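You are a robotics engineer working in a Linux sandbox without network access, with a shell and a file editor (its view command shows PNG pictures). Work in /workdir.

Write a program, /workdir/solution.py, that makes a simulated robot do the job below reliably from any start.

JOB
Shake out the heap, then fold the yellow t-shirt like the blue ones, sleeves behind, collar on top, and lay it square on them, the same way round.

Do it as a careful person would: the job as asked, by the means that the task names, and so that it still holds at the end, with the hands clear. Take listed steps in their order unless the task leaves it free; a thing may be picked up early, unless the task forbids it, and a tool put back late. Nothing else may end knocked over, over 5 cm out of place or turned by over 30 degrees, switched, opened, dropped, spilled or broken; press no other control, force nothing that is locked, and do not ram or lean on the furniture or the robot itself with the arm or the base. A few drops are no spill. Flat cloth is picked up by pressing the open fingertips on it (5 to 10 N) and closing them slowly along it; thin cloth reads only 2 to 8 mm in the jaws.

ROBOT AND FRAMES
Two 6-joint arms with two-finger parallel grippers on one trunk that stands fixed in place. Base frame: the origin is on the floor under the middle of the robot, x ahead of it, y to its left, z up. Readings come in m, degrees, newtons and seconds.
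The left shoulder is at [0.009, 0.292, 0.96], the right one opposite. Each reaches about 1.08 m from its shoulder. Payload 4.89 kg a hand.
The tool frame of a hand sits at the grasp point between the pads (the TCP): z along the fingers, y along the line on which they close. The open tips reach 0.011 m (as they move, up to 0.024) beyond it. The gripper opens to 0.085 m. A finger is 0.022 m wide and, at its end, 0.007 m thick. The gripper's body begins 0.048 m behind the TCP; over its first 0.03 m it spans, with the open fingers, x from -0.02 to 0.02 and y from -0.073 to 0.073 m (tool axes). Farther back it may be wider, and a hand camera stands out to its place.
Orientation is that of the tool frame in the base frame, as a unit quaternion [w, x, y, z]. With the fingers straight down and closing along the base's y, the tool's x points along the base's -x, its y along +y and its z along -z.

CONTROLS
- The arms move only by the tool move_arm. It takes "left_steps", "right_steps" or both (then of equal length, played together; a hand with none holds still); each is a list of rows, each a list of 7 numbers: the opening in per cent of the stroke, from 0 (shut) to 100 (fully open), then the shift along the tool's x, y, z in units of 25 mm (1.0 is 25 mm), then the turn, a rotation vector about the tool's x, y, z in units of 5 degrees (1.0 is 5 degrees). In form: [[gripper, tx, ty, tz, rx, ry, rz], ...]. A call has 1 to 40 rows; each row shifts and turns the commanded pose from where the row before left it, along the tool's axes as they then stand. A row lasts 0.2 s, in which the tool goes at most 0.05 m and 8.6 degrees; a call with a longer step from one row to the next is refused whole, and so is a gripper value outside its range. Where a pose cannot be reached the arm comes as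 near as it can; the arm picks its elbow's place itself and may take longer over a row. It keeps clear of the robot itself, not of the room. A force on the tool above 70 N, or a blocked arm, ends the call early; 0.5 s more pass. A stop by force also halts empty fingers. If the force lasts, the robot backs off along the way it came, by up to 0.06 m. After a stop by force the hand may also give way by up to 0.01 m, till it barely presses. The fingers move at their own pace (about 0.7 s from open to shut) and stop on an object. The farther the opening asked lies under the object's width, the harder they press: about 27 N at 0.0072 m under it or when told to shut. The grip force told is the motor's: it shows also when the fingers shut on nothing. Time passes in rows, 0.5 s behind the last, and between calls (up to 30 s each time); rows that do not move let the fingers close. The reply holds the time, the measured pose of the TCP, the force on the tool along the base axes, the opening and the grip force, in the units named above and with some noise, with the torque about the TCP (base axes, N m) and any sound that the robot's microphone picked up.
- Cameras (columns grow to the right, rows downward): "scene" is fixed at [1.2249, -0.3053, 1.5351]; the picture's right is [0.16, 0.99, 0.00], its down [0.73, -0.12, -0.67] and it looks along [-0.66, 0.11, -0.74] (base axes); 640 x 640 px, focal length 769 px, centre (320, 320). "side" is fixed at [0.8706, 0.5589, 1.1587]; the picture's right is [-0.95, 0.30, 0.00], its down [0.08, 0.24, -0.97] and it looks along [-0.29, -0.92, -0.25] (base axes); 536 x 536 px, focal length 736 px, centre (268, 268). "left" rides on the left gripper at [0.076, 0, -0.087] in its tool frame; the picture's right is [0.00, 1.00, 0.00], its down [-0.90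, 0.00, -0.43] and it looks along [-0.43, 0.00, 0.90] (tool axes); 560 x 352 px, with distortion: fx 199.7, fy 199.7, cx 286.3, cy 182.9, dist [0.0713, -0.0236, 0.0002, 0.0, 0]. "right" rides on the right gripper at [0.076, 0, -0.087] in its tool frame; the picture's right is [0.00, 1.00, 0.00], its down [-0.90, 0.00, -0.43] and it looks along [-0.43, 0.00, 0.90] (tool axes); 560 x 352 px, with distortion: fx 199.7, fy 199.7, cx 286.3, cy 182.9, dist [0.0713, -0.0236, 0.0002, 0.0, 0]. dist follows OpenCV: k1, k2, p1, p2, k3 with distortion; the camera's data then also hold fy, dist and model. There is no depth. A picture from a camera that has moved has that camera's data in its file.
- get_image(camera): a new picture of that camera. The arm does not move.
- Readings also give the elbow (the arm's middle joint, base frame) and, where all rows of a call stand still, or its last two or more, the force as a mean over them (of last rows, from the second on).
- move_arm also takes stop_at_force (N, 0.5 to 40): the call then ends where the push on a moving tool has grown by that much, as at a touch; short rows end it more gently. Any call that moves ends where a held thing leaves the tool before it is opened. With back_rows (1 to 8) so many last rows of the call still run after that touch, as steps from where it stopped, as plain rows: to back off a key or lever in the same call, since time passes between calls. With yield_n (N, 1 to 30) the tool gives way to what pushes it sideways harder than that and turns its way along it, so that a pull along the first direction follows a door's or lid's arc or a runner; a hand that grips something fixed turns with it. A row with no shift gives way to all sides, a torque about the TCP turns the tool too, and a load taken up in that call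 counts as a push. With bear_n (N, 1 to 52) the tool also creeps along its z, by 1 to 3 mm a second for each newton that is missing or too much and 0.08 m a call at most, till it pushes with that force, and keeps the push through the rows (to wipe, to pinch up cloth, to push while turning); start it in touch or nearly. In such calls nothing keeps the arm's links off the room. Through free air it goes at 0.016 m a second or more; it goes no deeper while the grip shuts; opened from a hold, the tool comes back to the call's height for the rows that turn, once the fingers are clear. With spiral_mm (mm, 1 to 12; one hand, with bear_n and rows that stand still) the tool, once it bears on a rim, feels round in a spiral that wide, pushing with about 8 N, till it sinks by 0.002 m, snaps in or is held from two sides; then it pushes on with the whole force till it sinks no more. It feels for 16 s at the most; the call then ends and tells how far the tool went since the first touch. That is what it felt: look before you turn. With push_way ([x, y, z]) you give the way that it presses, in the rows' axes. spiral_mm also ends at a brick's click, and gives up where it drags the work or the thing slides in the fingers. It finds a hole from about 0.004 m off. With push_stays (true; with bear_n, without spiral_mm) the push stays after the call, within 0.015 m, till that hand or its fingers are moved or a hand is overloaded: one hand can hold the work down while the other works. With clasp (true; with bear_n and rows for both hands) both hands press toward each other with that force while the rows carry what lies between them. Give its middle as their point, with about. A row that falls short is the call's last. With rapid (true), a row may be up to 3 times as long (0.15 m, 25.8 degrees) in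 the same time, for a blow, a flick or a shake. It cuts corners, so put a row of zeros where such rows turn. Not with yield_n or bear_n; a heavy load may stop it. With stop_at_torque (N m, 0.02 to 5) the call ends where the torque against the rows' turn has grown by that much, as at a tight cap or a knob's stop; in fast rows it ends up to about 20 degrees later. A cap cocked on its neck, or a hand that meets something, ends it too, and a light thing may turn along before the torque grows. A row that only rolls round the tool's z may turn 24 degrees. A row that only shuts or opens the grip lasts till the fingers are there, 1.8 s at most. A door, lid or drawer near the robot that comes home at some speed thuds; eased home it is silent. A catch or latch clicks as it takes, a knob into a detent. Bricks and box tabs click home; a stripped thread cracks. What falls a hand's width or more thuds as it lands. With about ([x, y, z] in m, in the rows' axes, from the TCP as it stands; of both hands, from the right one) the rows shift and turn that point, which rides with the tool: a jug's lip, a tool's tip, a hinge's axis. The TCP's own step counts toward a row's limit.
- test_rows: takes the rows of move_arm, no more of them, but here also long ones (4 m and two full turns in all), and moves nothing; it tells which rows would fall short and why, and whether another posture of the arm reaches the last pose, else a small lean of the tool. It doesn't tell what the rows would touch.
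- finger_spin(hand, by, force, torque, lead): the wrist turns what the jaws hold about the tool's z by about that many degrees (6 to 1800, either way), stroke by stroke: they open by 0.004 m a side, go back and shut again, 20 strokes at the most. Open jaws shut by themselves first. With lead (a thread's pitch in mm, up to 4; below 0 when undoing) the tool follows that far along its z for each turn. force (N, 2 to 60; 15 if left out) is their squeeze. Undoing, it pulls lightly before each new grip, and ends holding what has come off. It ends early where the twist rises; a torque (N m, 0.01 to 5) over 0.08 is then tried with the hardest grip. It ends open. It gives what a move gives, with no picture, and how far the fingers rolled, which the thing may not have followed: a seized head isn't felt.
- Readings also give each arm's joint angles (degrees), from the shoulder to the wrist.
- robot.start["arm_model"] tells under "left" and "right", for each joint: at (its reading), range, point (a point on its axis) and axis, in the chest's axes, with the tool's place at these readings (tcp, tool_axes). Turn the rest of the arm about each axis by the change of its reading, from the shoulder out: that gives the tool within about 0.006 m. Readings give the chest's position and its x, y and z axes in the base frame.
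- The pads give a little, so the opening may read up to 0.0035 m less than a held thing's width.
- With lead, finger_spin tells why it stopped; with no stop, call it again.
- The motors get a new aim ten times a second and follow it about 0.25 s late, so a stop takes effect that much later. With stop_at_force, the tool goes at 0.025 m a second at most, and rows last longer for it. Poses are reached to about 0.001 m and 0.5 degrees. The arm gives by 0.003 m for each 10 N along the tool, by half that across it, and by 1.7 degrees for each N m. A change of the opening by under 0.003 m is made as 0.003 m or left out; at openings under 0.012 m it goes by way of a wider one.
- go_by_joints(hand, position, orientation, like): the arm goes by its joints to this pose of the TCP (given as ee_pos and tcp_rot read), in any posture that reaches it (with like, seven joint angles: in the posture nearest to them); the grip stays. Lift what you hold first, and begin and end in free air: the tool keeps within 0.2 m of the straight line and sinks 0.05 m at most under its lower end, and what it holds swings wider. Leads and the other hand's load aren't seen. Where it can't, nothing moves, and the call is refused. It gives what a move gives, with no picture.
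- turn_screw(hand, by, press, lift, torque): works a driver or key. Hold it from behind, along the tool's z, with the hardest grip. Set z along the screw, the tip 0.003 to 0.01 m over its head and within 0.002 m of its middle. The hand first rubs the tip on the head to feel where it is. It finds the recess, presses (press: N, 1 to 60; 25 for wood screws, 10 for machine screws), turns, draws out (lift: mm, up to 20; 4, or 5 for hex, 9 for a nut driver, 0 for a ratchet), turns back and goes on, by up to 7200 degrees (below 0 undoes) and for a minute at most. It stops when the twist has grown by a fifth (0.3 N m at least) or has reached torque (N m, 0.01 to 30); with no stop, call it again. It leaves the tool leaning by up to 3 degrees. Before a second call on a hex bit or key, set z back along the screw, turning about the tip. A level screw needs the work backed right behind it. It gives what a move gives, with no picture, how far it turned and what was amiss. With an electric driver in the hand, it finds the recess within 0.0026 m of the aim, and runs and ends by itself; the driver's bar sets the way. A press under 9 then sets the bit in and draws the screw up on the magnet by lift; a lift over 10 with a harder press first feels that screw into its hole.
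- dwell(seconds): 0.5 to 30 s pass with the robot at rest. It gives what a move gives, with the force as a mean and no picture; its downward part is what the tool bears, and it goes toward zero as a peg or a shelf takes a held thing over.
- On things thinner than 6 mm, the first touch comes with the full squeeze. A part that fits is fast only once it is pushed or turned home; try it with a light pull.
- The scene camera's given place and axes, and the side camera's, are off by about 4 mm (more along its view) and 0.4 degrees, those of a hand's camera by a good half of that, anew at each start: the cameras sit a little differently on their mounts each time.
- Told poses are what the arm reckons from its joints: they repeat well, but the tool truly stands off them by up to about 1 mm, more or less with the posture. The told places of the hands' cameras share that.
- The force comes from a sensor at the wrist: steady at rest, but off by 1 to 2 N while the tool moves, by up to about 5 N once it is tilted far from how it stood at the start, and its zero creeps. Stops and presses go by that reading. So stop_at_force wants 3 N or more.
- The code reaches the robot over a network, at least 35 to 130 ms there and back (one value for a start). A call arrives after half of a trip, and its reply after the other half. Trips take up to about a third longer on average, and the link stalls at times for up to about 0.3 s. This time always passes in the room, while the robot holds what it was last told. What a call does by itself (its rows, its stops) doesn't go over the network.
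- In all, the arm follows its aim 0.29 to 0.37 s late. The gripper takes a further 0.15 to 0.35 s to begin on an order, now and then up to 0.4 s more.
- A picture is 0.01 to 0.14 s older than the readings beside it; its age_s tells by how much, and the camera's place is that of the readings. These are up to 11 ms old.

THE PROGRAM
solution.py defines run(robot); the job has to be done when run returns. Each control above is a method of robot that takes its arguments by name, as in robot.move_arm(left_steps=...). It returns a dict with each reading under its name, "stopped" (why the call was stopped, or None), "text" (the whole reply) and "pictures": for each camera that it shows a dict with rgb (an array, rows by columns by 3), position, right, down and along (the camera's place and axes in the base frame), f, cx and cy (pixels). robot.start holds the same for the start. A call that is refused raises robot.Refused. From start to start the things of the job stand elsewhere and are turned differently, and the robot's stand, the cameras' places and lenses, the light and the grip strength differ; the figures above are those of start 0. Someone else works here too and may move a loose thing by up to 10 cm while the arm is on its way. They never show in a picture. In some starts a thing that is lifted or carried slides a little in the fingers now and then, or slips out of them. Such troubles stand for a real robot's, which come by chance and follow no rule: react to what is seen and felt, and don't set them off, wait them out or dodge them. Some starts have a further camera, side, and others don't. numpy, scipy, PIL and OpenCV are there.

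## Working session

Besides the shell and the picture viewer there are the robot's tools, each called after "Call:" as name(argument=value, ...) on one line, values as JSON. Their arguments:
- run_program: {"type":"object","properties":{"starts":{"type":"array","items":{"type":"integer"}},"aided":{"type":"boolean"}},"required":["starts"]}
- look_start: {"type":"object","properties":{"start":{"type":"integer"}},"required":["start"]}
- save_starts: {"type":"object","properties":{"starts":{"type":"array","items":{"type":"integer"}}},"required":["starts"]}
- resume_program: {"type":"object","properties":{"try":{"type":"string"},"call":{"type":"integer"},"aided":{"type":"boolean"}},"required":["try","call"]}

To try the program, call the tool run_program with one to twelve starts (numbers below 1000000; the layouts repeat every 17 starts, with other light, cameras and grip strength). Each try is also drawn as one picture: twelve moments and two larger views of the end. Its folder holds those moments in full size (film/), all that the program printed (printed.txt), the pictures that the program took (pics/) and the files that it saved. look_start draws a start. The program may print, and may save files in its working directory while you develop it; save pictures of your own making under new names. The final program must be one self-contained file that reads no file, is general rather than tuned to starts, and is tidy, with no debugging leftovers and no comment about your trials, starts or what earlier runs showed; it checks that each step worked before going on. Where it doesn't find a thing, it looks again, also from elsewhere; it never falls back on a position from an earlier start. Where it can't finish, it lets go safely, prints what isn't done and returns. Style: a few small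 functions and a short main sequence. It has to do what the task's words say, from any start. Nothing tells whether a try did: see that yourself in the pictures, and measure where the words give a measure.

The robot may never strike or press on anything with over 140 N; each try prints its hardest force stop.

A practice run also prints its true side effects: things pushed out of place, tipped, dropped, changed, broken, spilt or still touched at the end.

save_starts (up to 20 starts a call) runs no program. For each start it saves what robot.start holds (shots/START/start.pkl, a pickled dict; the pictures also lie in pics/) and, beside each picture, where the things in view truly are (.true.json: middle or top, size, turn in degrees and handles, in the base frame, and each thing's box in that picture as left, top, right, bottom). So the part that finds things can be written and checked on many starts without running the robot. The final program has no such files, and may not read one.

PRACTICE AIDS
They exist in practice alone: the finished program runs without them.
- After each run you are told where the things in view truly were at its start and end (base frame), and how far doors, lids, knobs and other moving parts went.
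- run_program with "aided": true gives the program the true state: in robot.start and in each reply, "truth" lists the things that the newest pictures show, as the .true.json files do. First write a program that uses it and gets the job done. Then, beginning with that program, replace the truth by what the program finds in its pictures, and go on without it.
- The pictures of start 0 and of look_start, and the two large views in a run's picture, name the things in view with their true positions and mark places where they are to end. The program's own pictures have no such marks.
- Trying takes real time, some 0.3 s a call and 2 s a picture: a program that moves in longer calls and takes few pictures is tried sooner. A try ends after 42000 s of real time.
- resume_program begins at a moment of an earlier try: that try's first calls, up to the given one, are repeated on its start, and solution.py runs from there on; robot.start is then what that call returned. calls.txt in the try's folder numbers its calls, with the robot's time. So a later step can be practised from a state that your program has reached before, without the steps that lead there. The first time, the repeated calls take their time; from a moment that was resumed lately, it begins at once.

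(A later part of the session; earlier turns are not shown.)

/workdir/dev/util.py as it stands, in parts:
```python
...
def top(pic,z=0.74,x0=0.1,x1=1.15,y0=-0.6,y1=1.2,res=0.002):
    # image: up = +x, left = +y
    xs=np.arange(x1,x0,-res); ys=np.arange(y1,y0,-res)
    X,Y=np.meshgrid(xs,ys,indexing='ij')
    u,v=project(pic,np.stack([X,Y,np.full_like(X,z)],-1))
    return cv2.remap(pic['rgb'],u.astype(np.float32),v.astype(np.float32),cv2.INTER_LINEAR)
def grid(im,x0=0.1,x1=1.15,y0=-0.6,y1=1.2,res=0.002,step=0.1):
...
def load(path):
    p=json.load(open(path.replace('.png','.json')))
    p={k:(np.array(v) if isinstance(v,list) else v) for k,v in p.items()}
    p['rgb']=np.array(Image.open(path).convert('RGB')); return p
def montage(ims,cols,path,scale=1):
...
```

View /workdir/runs/013_start0/film.png

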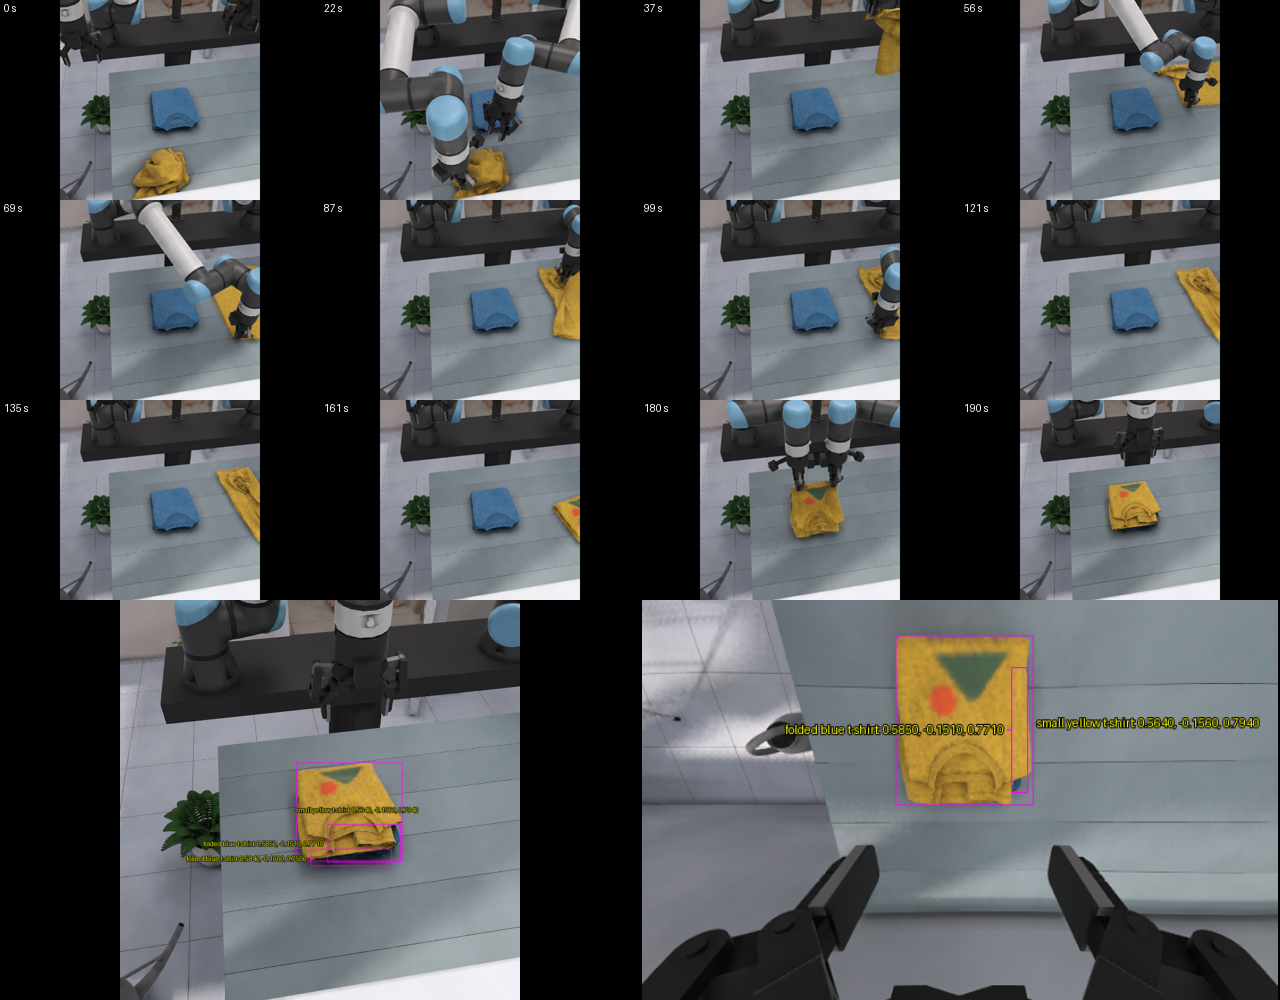

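```bash
cd /workdir; cat dev/sheet.py; ls runs/013_start0/pics | head -60; for s in 5 12 16 9; do echo "=== $s"; tail -n 22 runs/013_start$s/log.txt | cut -c1-330; done
```

```text
import sys,glob,os,numpy as np,cv2
from util import *
# usage: sheet.py out cols size item...   item = run:idx[@z[@R]] (top view for hand cams with @z, else raw picture)
out,cols,size=sys.argv[1],int(sys.argv[2]),int(sys.argv[3]); ims=[]
for a in sys.argv[4:]:
    run,_,sels=a.partition(':')
    fs=sorted(glob.glob(f'/workdir/runs/{run}/pics/*.png'))
    for sel in sels.split(','):
        sel,*zr=sel.split('@'); k=int(sel)
        f=fs[k] if k<0 else [f for f in fs if int(os.path.basename(f)[:3])==k][0]
        p=load(f)
        if zr:
            z=float(zr[0]); R=float(zr[1]) if len(zr)>1 else 0.16
            big=top(p,z,0.1,1.1,-0.5,1.1,0.004).astype(float); m=((np.minimum(big[...,0],big[...,1])-big[...,2])/(big.max(-1)+12)>0.25)&(big[...,0]>big[...,1])
            n,lab,st,cen=cv2.connectedComponentsWithStats(m.astype(np.uint8)); c=p['position'][:2]
            if n>1:
                i=1+np.argmax(st[1:,4]); x,y,w,h=st[i,:4]; c=np.array([1.1-(y+h/2)*0.004,1.1-(x+w/2)*0.004])
            box=(c[0]-R,c[0]+R,c[1]-R,c[1]+R); res=2*R/size
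            im=grid(top(p,z,*box,res),*box,res)[:size,:size]
        else:
            im=p['rgb']; h,w=im.shape[:2]; 
            if w>h: im=im[:,(w-h)//2:(w+h)//2]
            im=cv2.resize(im,(size,size),interpolation=cv2.INTER_AREA if h>size else cv2.INTER_CUBIC)
        im=np.ascontiguousarray(im); cv2.putText(im,f'{run} {os.path.basename(f)[:-4]}',(30,im.shape[0]-6),0,0.45,(0,0,255),1); ims.append(im)
montage(ims,cols,out)
000_left.json
000_left.png
000_right.json
000_right.png
000_scene.json
000_scene.png
000_side.json
000_side.png
002_left.json
002_left.png
003_right.json
003_right.png
006_right.json
006_right.png
008_right.json
008_right.png
011_left.json
011_left.png
012_right.json
012_right.png
015_left.json
015_left.png
016_right.json
016_right.png
031_left.json
031_left.png
033_left.json
033_left.png
034_right.json
034_right.png
048_left.json
048_left.png
050_left.json
050_left.png
052_left.json
052_left.png
060_left.json
060_left.png
063_left.json
063_left.png
071_left.json
071_left.png
073_left.json
073_left.png
081_left.json
081_left.png
083_left.json
083_left.png
091_left.json
091_left.png
093_left.json
093_left.png
094_right.json
094_right.png
099_left.json
099_left.png
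100_right.json
100_right.png
104_left.json
104_left.png
=== 5
[ 2907s  133.2]  7r l:[0.767, 0.499, 0.811] y3 l[0, 0] w18.0 F[-0.2, 0.1, -0.6] 
[ 2914s  135.8]  9r l:[0.589, 0.496, 1.184] y-0 l[-2, 0] w85.2 F[-0.3, 0.8, -0.5] r:[0.45, -0.35, 1.099] y0 l[0, 0] w85.2 F[0.1, 0.1, -0.4] 
   truth left {'centre': [0.574, 0.496, 0.748], 'top_z': 0.781, 'own_corners': [[0.789, 0.522, 0.764], [0.79, 0.491, 0.76], [0.497, 0.46, 0.76], [0.48, 0.498, 0.768]], 'lies_open': 0.5, 'neck': [0.376, 0.485, 0.742]}
band {'middle': array([0.585, 0.494]), 'along': array([0.997, 0.074]), 'length': np.float64(0.4335709511209178), 'width': np.float64(0.17959054611861203)} [[np.float64(0.083), np.float64(0.09), np.float64(0.094), np.float64(0.096), np.float64(0.094)], [np.float64(0.088), np.float64(0.089), np.float64(0.087), np.float64(0.085), n
[ 2928s  140.6] 18r l:[0.378, 0.54, 0.822] y-86 l[0, -5] w38.9 F[-0.1, 0.5, 0.3] r:[0.386, 0.417, 0.821] y94 l[0, 5] w39.6 F[-0.6, 0.2, -0.6] 
   truth left {'centre': [0.574, 0.496, 0.748], 'top_z': 0.781, 'own_corners': [[0.789, 0.522, 0.764], [0.79, 0.491, 0.76], [0.497, 0.46, 0.76], [0.48, 0.498, 0.768]], 'lies_open': 0.5, 'neck': [0.376, 0.485, 0.742]}
   changed 0.0 seen 1.0
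   truth right {'centre': [0.574, 0.496, 0.748], 'top_z': 0.781, 'own_corners': [[0.789, 0.522, 0.764], [0.79, 0.491, 0.76], [0.497, 0.46, 0.76], [0.48, 0.498, 0.768]], 'lies_open': 0.5, 'neck': [0.376, 0.485, 0.742]}
   changed 0.0 seen 0.9996461429582448
[ 2958s  143.5]  4r l:[0.378, 0.54, 0.743] y-86 l[0, -5] w38.9 F[-0.4, 0.3, 3.3] r:[0.388, 0.417, 0.744] y94 l[0, 5] w39.6 F[-0.3, -0.5, 2.4] 
[ 3022s  146.3]  6r l:[0.396, 0.54, 0.744] y-86 l[0, -5] w1.9 F[-1.1, 0.3, 5.8] r:[0.405, 0.42, 0.745] y94 l[0, 5] w2.4 F[-2.0, -0.8, 7.3] 
top limit 0.72 0.029214602186878658
[ 3121s  149.7]  9r l:[0.494, 0.549, 0.894] y-86 l[0, 0] w1.7 F[0.2, 0.5, -0.5] r:[0.504, 0.427, 0.891] y94 l[6, 12] w1.9 F[-0.9, -0.7, -0.4] 
   truth left {'centre': [0.578, 0.498, 0.774], 'top_z': 0.904, 'own_corners': [[0.76, 0.518, 0.764], [0.761, 0.486, 0.76], [0.543, 0.475, 0.774], [0.537, 0.531, 0.752]], 'lies_open': 0.34, 'neck': [0.484, 0.494, 0.889]}
   truth right {'centre': [0.577, 0.498, 0.774], 'top_z': 0.904, 'own_corners': [[0.76, 0.518, 0.764], [0.761, 0.486, 0.76], [0.543, 0.475, 0.774], [0.537, 0.531, 0.752]], 'lies_open': 0.34, 'neck': [0.484, 0.494, 0.889]}
hem ahead 0.2795883681163226
   infeasible {'left': array([0.737, 0.566, 0.753]), 'right': array([0.746, 0.445, 0.752])}
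   infeasible {'left': array([0.719, 0.564, 0.775]), 'right': array([0.729, 0.444, 0.774])}
   infeasible {'left': array([0.737, 0.566, 0.753]), 'right': array([0.746, 0.445, 0.752])}
[ 3217s  153.2] 10r l:[0.735, 0.566, 0.754] y-86 l[0, 0] w1.9 F[-0.7, -0.3, 1.2] r:[0.729, 0.443, 0.774] y94 l[30, 41] w2.4 F[-2.4, -1.5, -0.9]  right hand out of reach, approached as far as the arm can: row 10 (row 10: joint 3 at its end (1 is at the shoulder); short by 0.026 m and 8.0 degrees)
   truth left {'centre': [0.661, 0.503, 0.756], 'top_z': 0.788, 'own_corners': [[0.77, 0.523, 0.764], [0.773, 0.488, 0.76], [0.632, 0.49, 0.752], [0.588, 0.536, 0.766]], 'lies_open': 0.26, 'neck': [0.721, 0.51, 0.765]}
   truth scene {'centre': [0.661, 0.504, 0.756], 'top_z': 0.788, 'own_corners': [[0.77, 0.523, 0.764], [0.773, 0.488, 0.76], [0.632, 0.49, 0.752], [0.588, 0.536, 0.766]], 'lies_open': 0.26, 'neck': [0.721, 0.51, 0.765]}
=== 12
   infeasible {'left': array([0.725, 0.699, 0.748]), 'right': array([0.724, 0.423, 0.751])}
   infeasible {'left': array([0.724, 0.699, 0.748]), 'right': array([0.724, 0.423, 0.751])}
   infeasible {'left': array([0.725, 0.699, 0.748]), 'right': array([0.724, 0.423, 0.751])}
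[ 1867s   70.4]  7r l:[0.725, 0.699, 0.808] y-90 l[0, 0] w18.0 F[0.2, -0.4, 0.2] r:[0.725, 0.423, 0.806] y-110 l[24, 36] w18.0 F[0.7, -0.8, 1.3] 
[ 1879s   75.7] 19r l:[0.565, 0.561, 1.184] y0 l[-2, 0] w85.2 F[0.5, 0.0, 0.5] r:[0.448, -0.349, 1.1] y0 l[0, 0] w84.9 F[-0.4, 0.2, -0.2] 
   truth left {'centre': [0.512, 0.564, 0.744], 'top_z': 0.772, 'own_corners': [[0.727, 0.72, 0.743], [0.726, 0.412, 0.742], [0.418, 0.373, 0.741], [0.417, 0.756, 0.741]], 'lies_open': 0.94, 'neck': [0.313, 0.562, 0.742]}
[ 1884s   77.7]  2r l:[0.519, 0.558, 1.184] y0 l[-2, 0] w85.2 F[0.9, 0.2, 0.3] r:[0.449, -0.35, 1.1] y0 l[0, 0] w84.9 F[0.4, -0.2, -0.5] 
   truth left {'centre': [0.512, 0.564, 0.744], 'top_z': 0.772, 'own_corners': [[0.727, 0.72, 0.743], [0.726, 0.412, 0.742], [0.418, 0.373, 0.741], [0.417, 0.756, 0.741]], 'lies_open': 0.94, 'neck': [0.313, 0.562, 0.742]}
[ 1899s   83.0] 18r l:[0.529, 0.649, 0.973] y-0 l[6, -21] w85.2 F[0.2, -0.1, 1.1] r:[0.558, 0.427, 0.952] y-30 l[-1, 28] w84.9 F[-0.1, 0.3, 0.9] 
   truth left {'centre': [0.512, 0.564, 0.744], 'top_z': 0.772, 'own_corners': [[0.727, 0.72, 0.743], [0.726, 0.412, 0.742], [0.418, 0.373, 0.741], [0.417, 0.756, 0.741]], 'lies_open': 0.94, 'neck': [0.313, 0.562, 0.742]}
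   truth right {'centre': [0.512, 0.564, 0.744], 'top_z': 0.772, 'own_corners': [[0.727, 0.72, 0.743], [0.726, 0.412, 0.742], [0.418, 0.373, 0.741], [0.417, 0.756, 0.741]], 'lies_open': 0.94, 'neck': [0.313, 0.562, 0.742]}
corners ({'at': array([0.737, 0.734]), 'inward': array([-0.649, -0.761]), 'likeness': np.float64(0.7089648811424918)}, {'at': array([0.469, 0.37 ]), 'inward': array([-0.613,  0.79 ]), 'likeness': np.float64(0.5390716288384901)})
[ 1909s   86.2]  7r l:[0.714, 0.716, 0.882] y50 l[0, 0] w33.6 F[0.2, -0.3, 0.4] r:[0.458, 0.396, 0.882] y-52 l[6, 0] w33.9 F[-0.1, -0.2, 0.1] 
   truth left {'centre': [0.512, 0.564, 0.744], 'top_z': 0.772, 'own_corners': [[0.727, 0.72, 0.743], [0.726, 0.412, 0.742], [0.418, 0.373, 0.741], [0.417, 0.756, 0.741]], 'lies_open': 0.94, 'neck': [0.313, 0.562, 0.742]}
   changed 0.0 seen 0.9815380697733639
   truth right {'centre': [0.512, 0.564, 0.744], 'top_z': 0.772, 'own_corners': [[0.727, 0.72, 0.743], [0.726, 0.412, 0.742], [0.418, 0.373, 0.741], [0.417, 0.756, 0.741]], 'lies_open': 0.94, 'neck': [0.313, 0.562, 0.742]}
   changed 0.0 seen 0.9957929627740949
[ 1933s   88.2]  5r l:[0.715, 0.716, 0.742] y50 l[0, 0] w33.6 F[0.0, 0.1, 1.1] r:[0.459, 0.395, 0.744] y-52 l[0, 0] w34.5 F[0.4, -0.6, 3.2] 
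[ 2083s   90.6]  6r l:[0.72, 0.713, 0.742] y50 l[0, 0] w3.3 F[0.4, -1.6, 6.9] r:[0.454, 0.392, 0.744] y-52 l[0, 0] w3.3 F[0.4, 0.9, 6.1] 
[ 2191s   92.5]  7r l:[0.683, 0.712, 0.978] y50 l[6, 0] w3.3 F[0.4, -0.5, -0.3] r:[0.425, 0.392, 0.946] y-52 l[4, 4] w3.3 F[0.3, 0.3, -0.1]  right hand out of reach, approached as far as the arm can: row 6 (row 6: the arm would meet the other arm; short by 0.035 m and 1.0 degrees)
   truth left {'centre': [0.52, 0.538, 0.864], 'top_z': 0.993, 'own_corners': [[0.684, 0.716, 0.977], [0.571, 0.521, 0.764], [0.437, 0.379, 0.89], [0.517, 0.685, 0.741]], 'lies_open': 0.3, 'neck': [0.422, 0.468, 0.752]}
   truth scene {'centre': [0.52, 0.538, 0.864], 'top_z': 0.993, 'own_corners': [[0.685, 0.716, 0.977], [0.572, 0.52, 0.764], [0.437, 0.379, 0.89], [0.517, 0.685, 0.741]], 'lies_open': 0.3, 'neck': [0.421, 0.469, 0.752]}
=== 16
sleeve 0.2145999098848304
[ 1911s  115.2] 10r l:[0.403, 0.756, 0.821] y1 l[0, 0] w30.4 F[0.2, -0.4, -0.1] 
   truth left {'centre': [0.489, 0.581, 0.746], 'top_z': 0.769, 'own_corners': [[0.708, 0.718, 0.742], [0.699, 0.546, 0.753], [0.412, 0.582, 0.75], [0.406, 0.738, 0.745]], 'lies_open': 0.75, 'neck': [0.29, 0.549, 0.742]}
   changed 0.0 seen 0.9546742209631728
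[ 1932s  117.1]  4r l:[0.404, 0.756, 0.743] y1 l[0, 0] w30.7 F[-0.3, -0.4, 6.2] 
[ 1995s  119.1]  6r l:[0.403, 0.744, 0.744] y1 l[0, 0] w2.9 F[0.8, 1.7, 4.6] 
[ 2147s  122.4] 12r l:[0.409, 0.546, 0.758] y1 l[0, 0] w2.9 F[-0.3, 0.4, 0.8] 
[ 2242s  125.4]  7r l:[0.409, 0.512, 0.817] y1 l[0, 0] w18.0 F[0.2, -0.1, -0.3] 
[ 2251s  128.1]  9r l:[0.516, 0.554, 1.185] y0 l[-2, 0] w85.3 F[-0.6, 0.0, -0.4] r:[0.45, -0.35, 1.102] y0 l[0, 0] w85.3 F[0.1, -0.4, -0.1] 
   truth left {'centre': [0.489, 0.557, 0.748], 'top_z': 0.777, 'own_corners': [[0.676, 0.707, 0.743], [0.699, 0.547, 0.753], [0.412, 0.582, 0.747], [0.414, 0.537, 0.755]], 'lies_open': 0.56, 'neck': [0.29, 0.549, 0.742]}
[ 2264s  131.1] 10r l:[0.686, 0.693, 0.821] y1 l[0, 0] w29.9 F[0.2, 0.1, -0.4] 
   truth left {'centre': [0.489, 0.557, 0.748], 'top_z': 0.777, 'own_corners': [[0.676, 0.707, 0.743], [0.699, 0.547, 0.753], [0.412, 0.582, 0.747], [0.414, 0.537, 0.755]], 'lies_open': 0.56, 'neck': [0.29, 0.549, 0.742]}
   changed 0.0 seen 0.958318615330272
[ 2293s  133.0]  4r l:[0.686, 0.693, 0.742] y1 l[0, 0] w29.9 F[-0.3, -0.3, 1.9] 
[ 2366s  135.0]  6r l:[0.687, 0.682, 0.742] y1 l[0, 0] w4.1 F[-0.8, 1.8, 6.5] 
[ 2482s  137.0]  6r l:[0.691, 0.59, 0.752] y1 l[0, 0] w3.5 F[0.0, 0.1, 0.7] 
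[ 2554s  139.2]  7r l:[0.692, 0.556, 0.812] y1 l[0, 0] w17.7 F[-0.3, 0.2, -0.8] 
[ 2565s  141.8]  9r l:[0.514, 0.554, 1.184] y0 l[-2, 0] w85.3 F[0.1, 0.2, -0.7] r:[0.451, -0.349, 1.102] y0 l[0, 0] w85.3 F[0.0, -0.4, 0.3] 
   truth left {'centre': [0.49, 0.554, 0.748], 'top_z': 0.777, 'own_corners': [[0.688, 0.582, 0.758], [0.699, 0.541, 0.753], [0.412, 0.582, 0.747], [0.415, 0.537, 0.756]], 'lies_open': 0.54, 'neck': [0.29, 0.549, 0.742]}
band {'middle': array([0.501, 0.553]), 'along': array([0.999, 0.033]), 'length': np.float64(0.44126661596351363), 'width': np.float64(0.1949017598829323)} [[np.float64(0.092), np.float64(0.098), np.float64(0.1), np.float64(0.1), np.float64(0.094)], [np.float64(0.088), np.float64(0.098), np.float64(0.097), np.float64(0.093), np.f
   truth left {'centre': [0.49, 0.554, 0.748], 'top_z': 0.777, 'own_corners': [[0.688, 0.582, 0.758], [0.699, 0.541, 0.753], [0.412, 0.582, 0.747], [0.415, 0.537, 0.756]], 'lies_open': 0.54, 'neck': [0.29, 0.549, 0.742]}
   truth scene {'centre': [0.49, 0.554, 0.748], 'top_z': 0.777, 'own_corners': [[0.688, 0.582, 0.758], [0.699, 0.541, 0.753], [0.412, 0.582, 0.747], [0.415, 0.537, 0.756]], 'lies_open': 0.54, 'neck': [0.29, 0.549, 0.742]}
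=== 9
   truth left {'centre': [0.568, 0.415, 0.748], 'top_z': 0.774, 'own_corners': [[0.784, 0.42, 0.746], [0.78, 0.414, 0.757], [0.491, 0.401, 0.76], [0.47, 0.368, 0.757]], 'lies_open': 0.48, 'neck': [0.369, 0.42, 0.742]}
   changed 5.9999999999999995e-05 seen 0.9741226515420064
   truth right {'centre': [0.568, 0.415, 0.748], 'top_z': 0.774, 'own_corners': [[0.784, 0.42, 0.746], [0.78, 0.414, 0.757], [0.491, 0.401, 0.76], [0.47, 0.368, 0.757]], 'lies_open': 0.48, 'neck': [0.369, 0.42, 0.742]}
   changed 0.0 seen 1.0
[ 2789s  145.6]  4r l:[0.374, 0.486, 0.743] y-91 l[0, 0] w36.7 F[0.3, 0.2, 1.5] r:[0.372, 0.356, 0.744] y89 l[0, 5] w37.1 F[0.8, -0.3, 1.3] 
[ 2851s  147.5]  6r l:[0.391, 0.486, 0.744] y-91 l[0, 0] w0.0 F[-2.0, 0.5, 4.6] r:[0.388, 0.356, 0.744] y89 l[0, 5] w3.1 F[-2.4, 0.4, 6.4] 
[ 2962s  151.3]  7r l:[0.391, 0.486, 0.802] y-91 l[0, 0] w40.2 F[-0.7, 0.1, -0.9] r:[0.389, 0.356, 0.801] y89 l[0, 5] w39.8 F[-0.3, -0.1, -0.6] 
missed the fingers shut on nothing
[ 2972s  155.5] 17r l:[0.593, 0.42, 1.184] y0 l[-2, 0] w85.0 F[-0.5, 0.8, -0.2] r:[0.449, -0.35, 1.097] y0 l[0, 0] w84.6 F[0.0, 0.0, -0.2] 
   truth left {'centre': [0.567, 0.415, 0.748], 'top_z': 0.774, 'own_corners': [[0.779, 0.419, 0.746], [0.777, 0.411, 0.757], [0.492, 0.401, 0.76], [0.47, 0.368, 0.757]], 'lies_open': 0.49, 'neck': [0.375, 0.414, 0.742]}
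band {'middle': array([0.58 , 0.414]), 'along': array([ 1.   , -0.012]), 'length': np.float64(0.42663516244950456), 'width': np.float64(0.18203566487578415)} [[np.float64(0.095), np.float64(0.099), np.float64(0.097), np.float64(0.093), np.float64(0.087)], [np.float64(0.059), np.float64(0.073), np.float64(0.088), np.float64(0.09)
[ 2984s  160.8] 17r l:[0.378, 0.476, 0.823] y-91 l[0, -5] w38.2 F[-0.4, 0.1, 0.1] r:[0.38, 0.346, 0.825] y89 l[0, 0] w38.6 F[0.2, -0.2, -0.5] 
   truth left {'centre': [0.567, 0.415, 0.748], 'top_z': 0.774, 'own_corners': [[0.779, 0.419, 0.746], [0.777, 0.411, 0.757], [0.492, 0.401, 0.76], [0.47, 0.368, 0.757]], 'lies_open': 0.49, 'neck': [0.375, 0.414, 0.742]}
   changed 0.0 seen 1.0
   truth right {'centre': [0.567, 0.415, 0.748], 'top_z': 0.774, 'own_corners': [[0.779, 0.419, 0.746], [0.777, 0.411, 0.757], [0.492, 0.401, 0.76], [0.47, 0.368, 0.757]], 'lies_open': 0.49, 'neck': [0.375, 0.414, 0.742]}
   changed 3.9999999999999996e-05 seen 0.976637168141593
[ 3004s  163.1]  4r l:[0.38, 0.477, 0.744] y-91 l[0, -5] w38.2 F[0.0, -0.2, 1.2] r:[0.379, 0.347, 0.743] y89 l[0, 0] w39.4 F[0.0, -0.4, 1.0] 
[ 3068s  165.9]  6r l:[0.397, 0.477, 0.744] y-91 l[0, -5] w1.2 F[-2.3, 0.2, 5.4] r:[0.397, 0.347, 0.744] y89 l[0, 0] w3.1 F[0.9, 0.6, 6.2] 
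top limit 0.72 0.03285770003152766
[ 3164s  169.4]  9r l:[0.5, 0.476, 0.892] y-91 l[6, 0] w0.8 F[-1.1, 0.2, 0.2] r:[0.498, 0.345, 0.89] y89 l[0, 0] w1.6 F[-0.2, -0.4, -0.5] 
   truth left {'centre': [0.572, 0.413, 0.774], 'top_z': 0.904, 'own_corners': [[0.762, 0.428, 0.757], [0.76, 0.41, 0.757], [0.511, 0.397, 0.773], [0.548, 0.414, 0.76]], 'lies_open': 0.37, 'neck': [0.461, 0.406, 0.889]}
   truth scene {'centre': [0.572, 0.413, 0.774], 'top_z': 0.904, 'own_corners': [[0.762, 0.428, 0.757], [0.76, 0.41, 0.757], [0.511, 0.397, 0.773], [0.548, 0.414, 0.761]], 'lies_open': 0.37, 'neck': [0.462, 0.406, 0.889]}
```

```bash
cd /workdir/dev; for s in 0 7 4 10 5 12 16 9; do echo $s $(ls ../runs/013_start$s/pics/*.png | xargs -n1 basename | sed 's/.png//' | tr '\n' ' '); done; python sheet.py /tmp/a.png 4 400 013_start0:-2@0.797,-1 013_start7:-2@0.797,-1 013_start4:-2@0.797,-1 013_start10:-2@0.797,-1
```

```text
0 000_left 000_right 000_scene 000_side 002_left 003_right 006_right 008_right 011_left 012_right 015_left 016_right 031_left 033_left 034_right 048_left 050_left 052_left 060_left 063_left 071_left 073_left 081_left 083_left 091_left 093_left 094_right 099_left 100_right 104_left 106_right 109_left 111_left 112_right 118_left 119_right 126_right 127_scene
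7 000_left 000_right 000_scene 000_side 002_left 003_right 006_right 008_right 011_left 012_right 014_left 015_right 031_left 033_left 034_right 048_left 050_left 052_left 060_left 063_left 070_left 073_left 080_left 083_left 090_left 092_left 093_right 098_left 099_right 103_left 105_right 108_right 110_left 112_left 113_right 120_left 121_right 127_right 128_scene
4 000_left 000_right 000_scene 000_side 002_left 003_right 006_right 009_left 011_left 012_right 015_left 016_right 031_left 034_left 035_right 048_left 051_left 053_left 061_left 064_left 071_left 074_left 082_left 084_left 092_left 094_left 095_right 100_left 101_right 105_left 107_right 109_right 112_left 114_left 115_right 121_left 122_right 128_right 129_scene
10 000_left 000_right 000_scene 000_side 002_left 003_right 006_right 008_right 011_left 012_right 014_left 015_right 031_left 033_left 034_right 048_left 050_left 051_right 065_left 067_left 068_right 082_left 084_left 086_left 094_left 096_left 103_left 105_left 113_left 115_left 122_left 124_left 125_right 130_left 131_right 134_left 137_right 139_right 141_left 143_left 144_right 150_left 151_right 157_right 158_scene
5 000_left 000_right 000_scene 000_side 002_left 003_right 006_right 009_left 011_left 012_right 015_left 016_right 031_left 034_left 035_right 048_left 050_left 053_left 060_left 063_left 070_left 073_left 080_left 083_left 090_left 093_left 094_right 099_left 100_right 102_left 103_scene
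12 000_left 000_right 000_scene 000_side 002_left 003_right 006_right 008_left 011_left 012_right 014_left 015_right 031_left 034_left 035_right 048_left 050_left 053_left 054_right 056_left 057_right 062_left 063_scene
16 000_left 000_right 000_scene 000_side 002_left 003_right 006_right 008_left 011_left 012_right 014_left 015_right 031_left 034_left 035_right 048_left 050_left 052_left 055_left 062_left 065_left 072_left 075_left 082_left 085_left 092_left 093_left 094_scene
9 000_left 000_right 000_scene 000_side 002_left 003_right 006_right 008_right 011_left 013_left 014_right 017_left 018_right 033_left 035_left 036_right 050_left 053_left 055_left 063_left 065_left 073_left 075_left 083_left 085_left 092_left 095_left 096_right 102_left 105_left 106_right 111_left 112_scene
```

View /tmp/a.png

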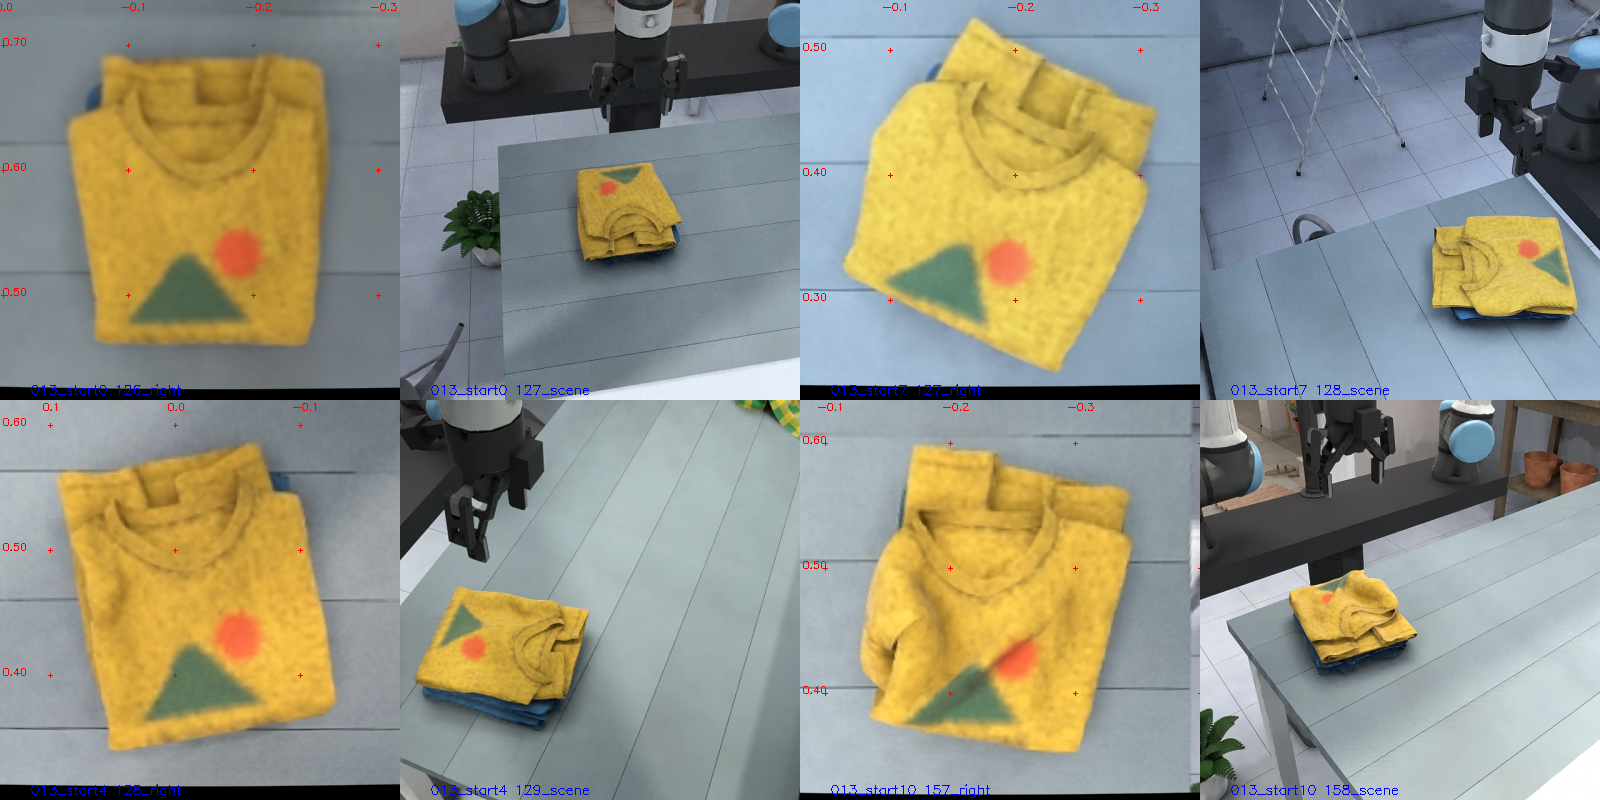

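```bash
cd /workdir/dev; python sheet.py /tmp/a.png 4 400 013_start0:48@0.742@0.26,91@0.745@0.26,109@0.755@0.16,99 013_start7:48@0.742@0.26,90@0.745@0.26,110@0.755@0.16,98 013_start4:48@0.742@0.26,92@0.745@0.26,112@0.755@0.16,100 013_start10:82@0.742@0.26,122@0.745@0.26,141@0.755@0.16,130; grep -A14 "^top limit" ../runs/013_start0/log.txt | cut -c1-260
```

```text
top limit 0.72 0.03866236497433134
[ 2742s  146.4]  9r l:[0.494, 0.264, 0.891] y-85 l[0, 0] w2.0 F[-0.5, 0.0, -0.4] r:[0.505, 0.126, 0.89] y95 l[0, 0] w4.1 F[0.2, -0.5, -0.3] 
   truth left {'centre': [0.567, 0.201, 0.781], 'top_z': 0.912, 'own_corners': [[0.714, 0.222, 0.748], [0.748, 0.189, 0.754], [0.527, 0.188, 0.797], [0.514, 0.261, 0.791]], 'lies_open': 0.33, 'neck': [0.481, 0.179, 0.89]}
   truth right {'centre': [0.567, 0.202, 0.781], 'top_z': 0.912, 'own_corners': [[0.714, 0.222, 0.748], [0.748, 0.189, 0.754], [0.527, 0.188, 0.797], [0.514, 0.262, 0.791]], 'lies_open': 0.33, 'neck': [0.481, 0.179, 0.89]}
hem ahead 0.2711968862038225
[ 2847s  149.6] 10r l:[0.727, 0.283, 0.752] y-85 l[0, 0] w2.0 F[-1.0, -0.5, 1.6] r:[0.739, 0.144, 0.753] y95 l[0, 0] w4.1 F[-1.8, 0.1, 5.1] 
[ 2926s  151.8]  7r l:[0.758, 0.286, 0.812] y-85 l[0, 0] w22.0 F[-0.1, -0.3, -0.3] r:[0.77, 0.146, 0.811] y95 l[0, 0] w22.0 F[0.0, 0.1, -0.5] 
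   truth left {'centre': [0.677, 0.209, 0.758], 'top_z': 0.832, 'own_corners': [[0.752, 0.225, 0.748], [0.789, 0.193, 0.753], [0.646, 0.193, 0.745], [0.656, 0.286, 0.751]], 'lies_open': 0.25, 'neck': [0.755, 0.206, 0.8]}
[ 2965s  155.8] 15r l:[0.449, 0.8, 1.1] y0 l[0, 0] w85.3 F[0.2, 0.1, 0.2] r:[0.597, -0.001, 1.041] y0 l[-4, 0] w85.3 F[0.0, -0.1, -0.3] 
   truth right {'centre': [0.675, 0.211, 0.754], 'top_z': 0.777, 'own_corners': [[0.752, 0.225, 0.747], [0.789, 0.192, 0.753], [0.646, 0.194, 0.745], [0.656, 0.286, 0.75]], 'lies_open': 0.27, 'neck': [0.769, 0.232, 0.753]}
[ 2976s  160.6] 14r l:[0.7, 0.209, 1.076] y-0 l[-2, 0] w85.3 F[-0.3, 0.6, -0.8] r:[0.449, -0.35, 1.098] y0 l[0, 0] w85.3 F[0.1, 0.5, -0.2] 
   truth left {'centre': [0.675, 0.211, 0.754], 'top_z': 0.777, 'own_corners': [[0.752, 0.225, 0.747], [0.789, 0.192, 0.753], [0.646, 0.194, 0.745], [0.656, 0.286, 0.75]], 'lies_open': 0.27, 'neck': [0.769, 0.232, 0.753]}
packet {'middle': array([0.686, 0.214]), 'along': array([0.983, 0.184]), 'length': np.float64(0.21474640131649103), 'width': np.float64(0.19255437086949972)}
[ 2984s  164.2] 13r l:[0.585, 0.261, 0.826] y-79 l[6, 1] w38.9 F[-0.2, -0.5, 0.4] r:[0.609, 0.134, 0.825] y101 l[6, 1] w39.1 F[0.8, -0.4, -0.2] 
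   truth left {'centre': [0.675, 0.211, 0.754], 'top_z': 0.777, 'own_corners': [[0.752, 0.225, 0.747], [0.789, 0.192, 0.753], [0.646, 0.194, 0.745], [0.656, 0.286, 0.75]], 'lies_open': 0.27, 'neck': [0.769, 0.232, 0.753]}
```

View /tmp/a.png

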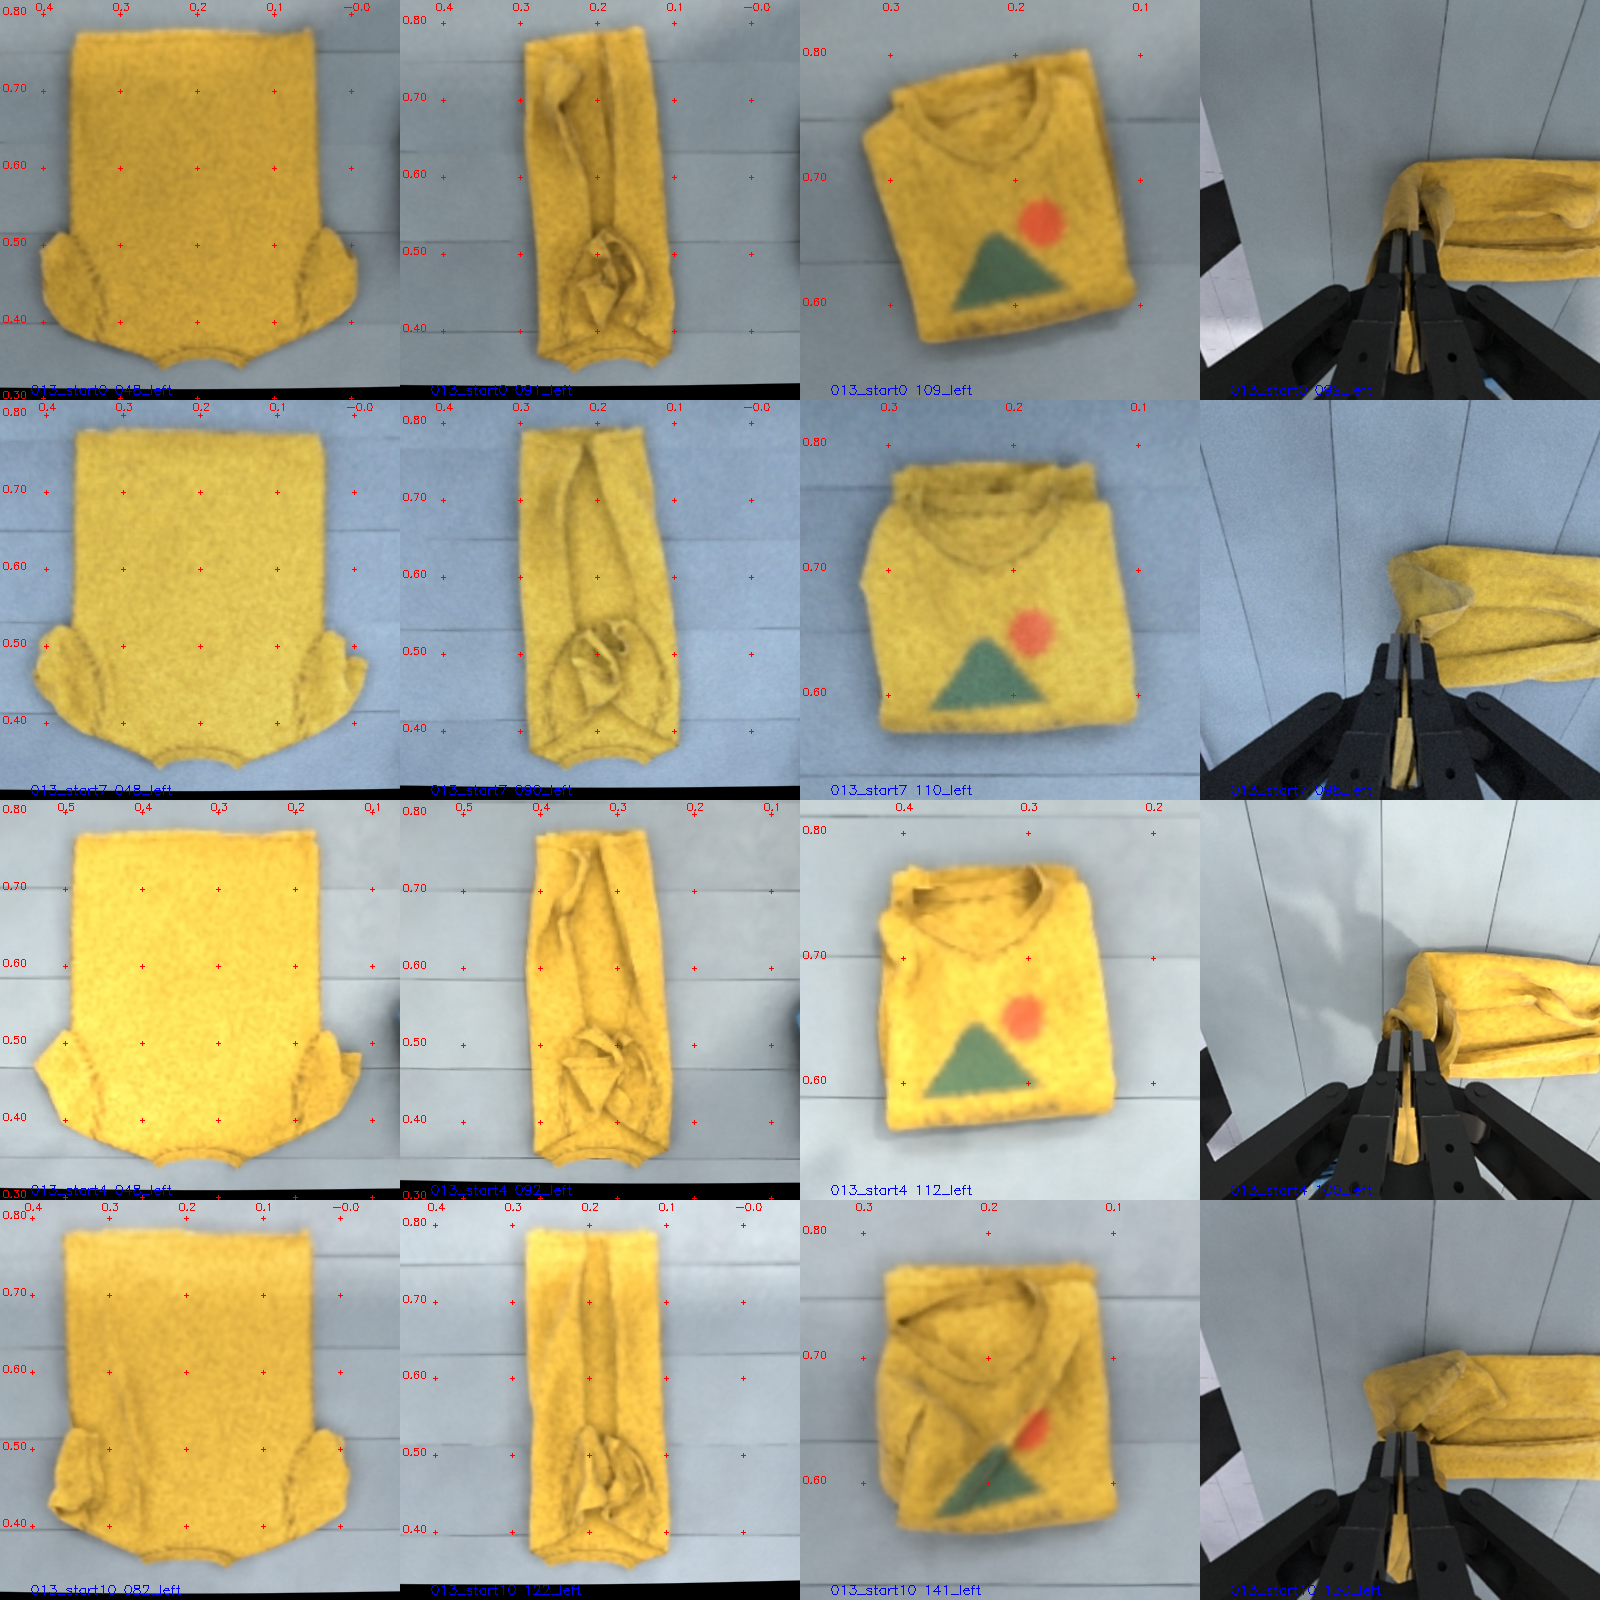

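```bash
cd /workdir/dev; python sheet.py /tmp/a.png 4 400 013_start0:60@0.745@0.26,71@0.745@0.26,81@0.745@0.26,91@0.745@0.26 013_start7:60@0.745@0.26,70@0.745@0.26,80@0.745@0.26,90@0.745@0.26 013_start4:61@0.745@0.26,71@0.745@0.26,82@0.745@0.26,92@0.745@0.26 013_start9:63@0.745@0.26,73@0.745@0.26,83@0.745@0.26,92@0.745@0.26
python - <<'E'
import sys; sys.path.insert(0,'/workdir/dev')
from util import *
ims=[]
for run,k,c in (('013_start0','006_right',(0.58,-0.155)),('013_start7','006_right',(0.384,-0.182)),('013_start4','006_right',(0.464,-0.02))):
    p=load(f'/workdir/runs/{run}/pics/{k}.png'); R=0.15; box=(c[0]-R,c[0]+R,c[1]-R,c[1]+R); res=2*R/500
    im=top(p,0.781,*box,res); im=np.clip((im.astype(float)-20)*1.5,0,255).astype(np.uint8)
    ims.append(np.ascontiguousarray(grid(im,*box,res)[:500,:500]))
montage(ims,3,'/tmp/b.png')
E
```

```text
(no output)
```

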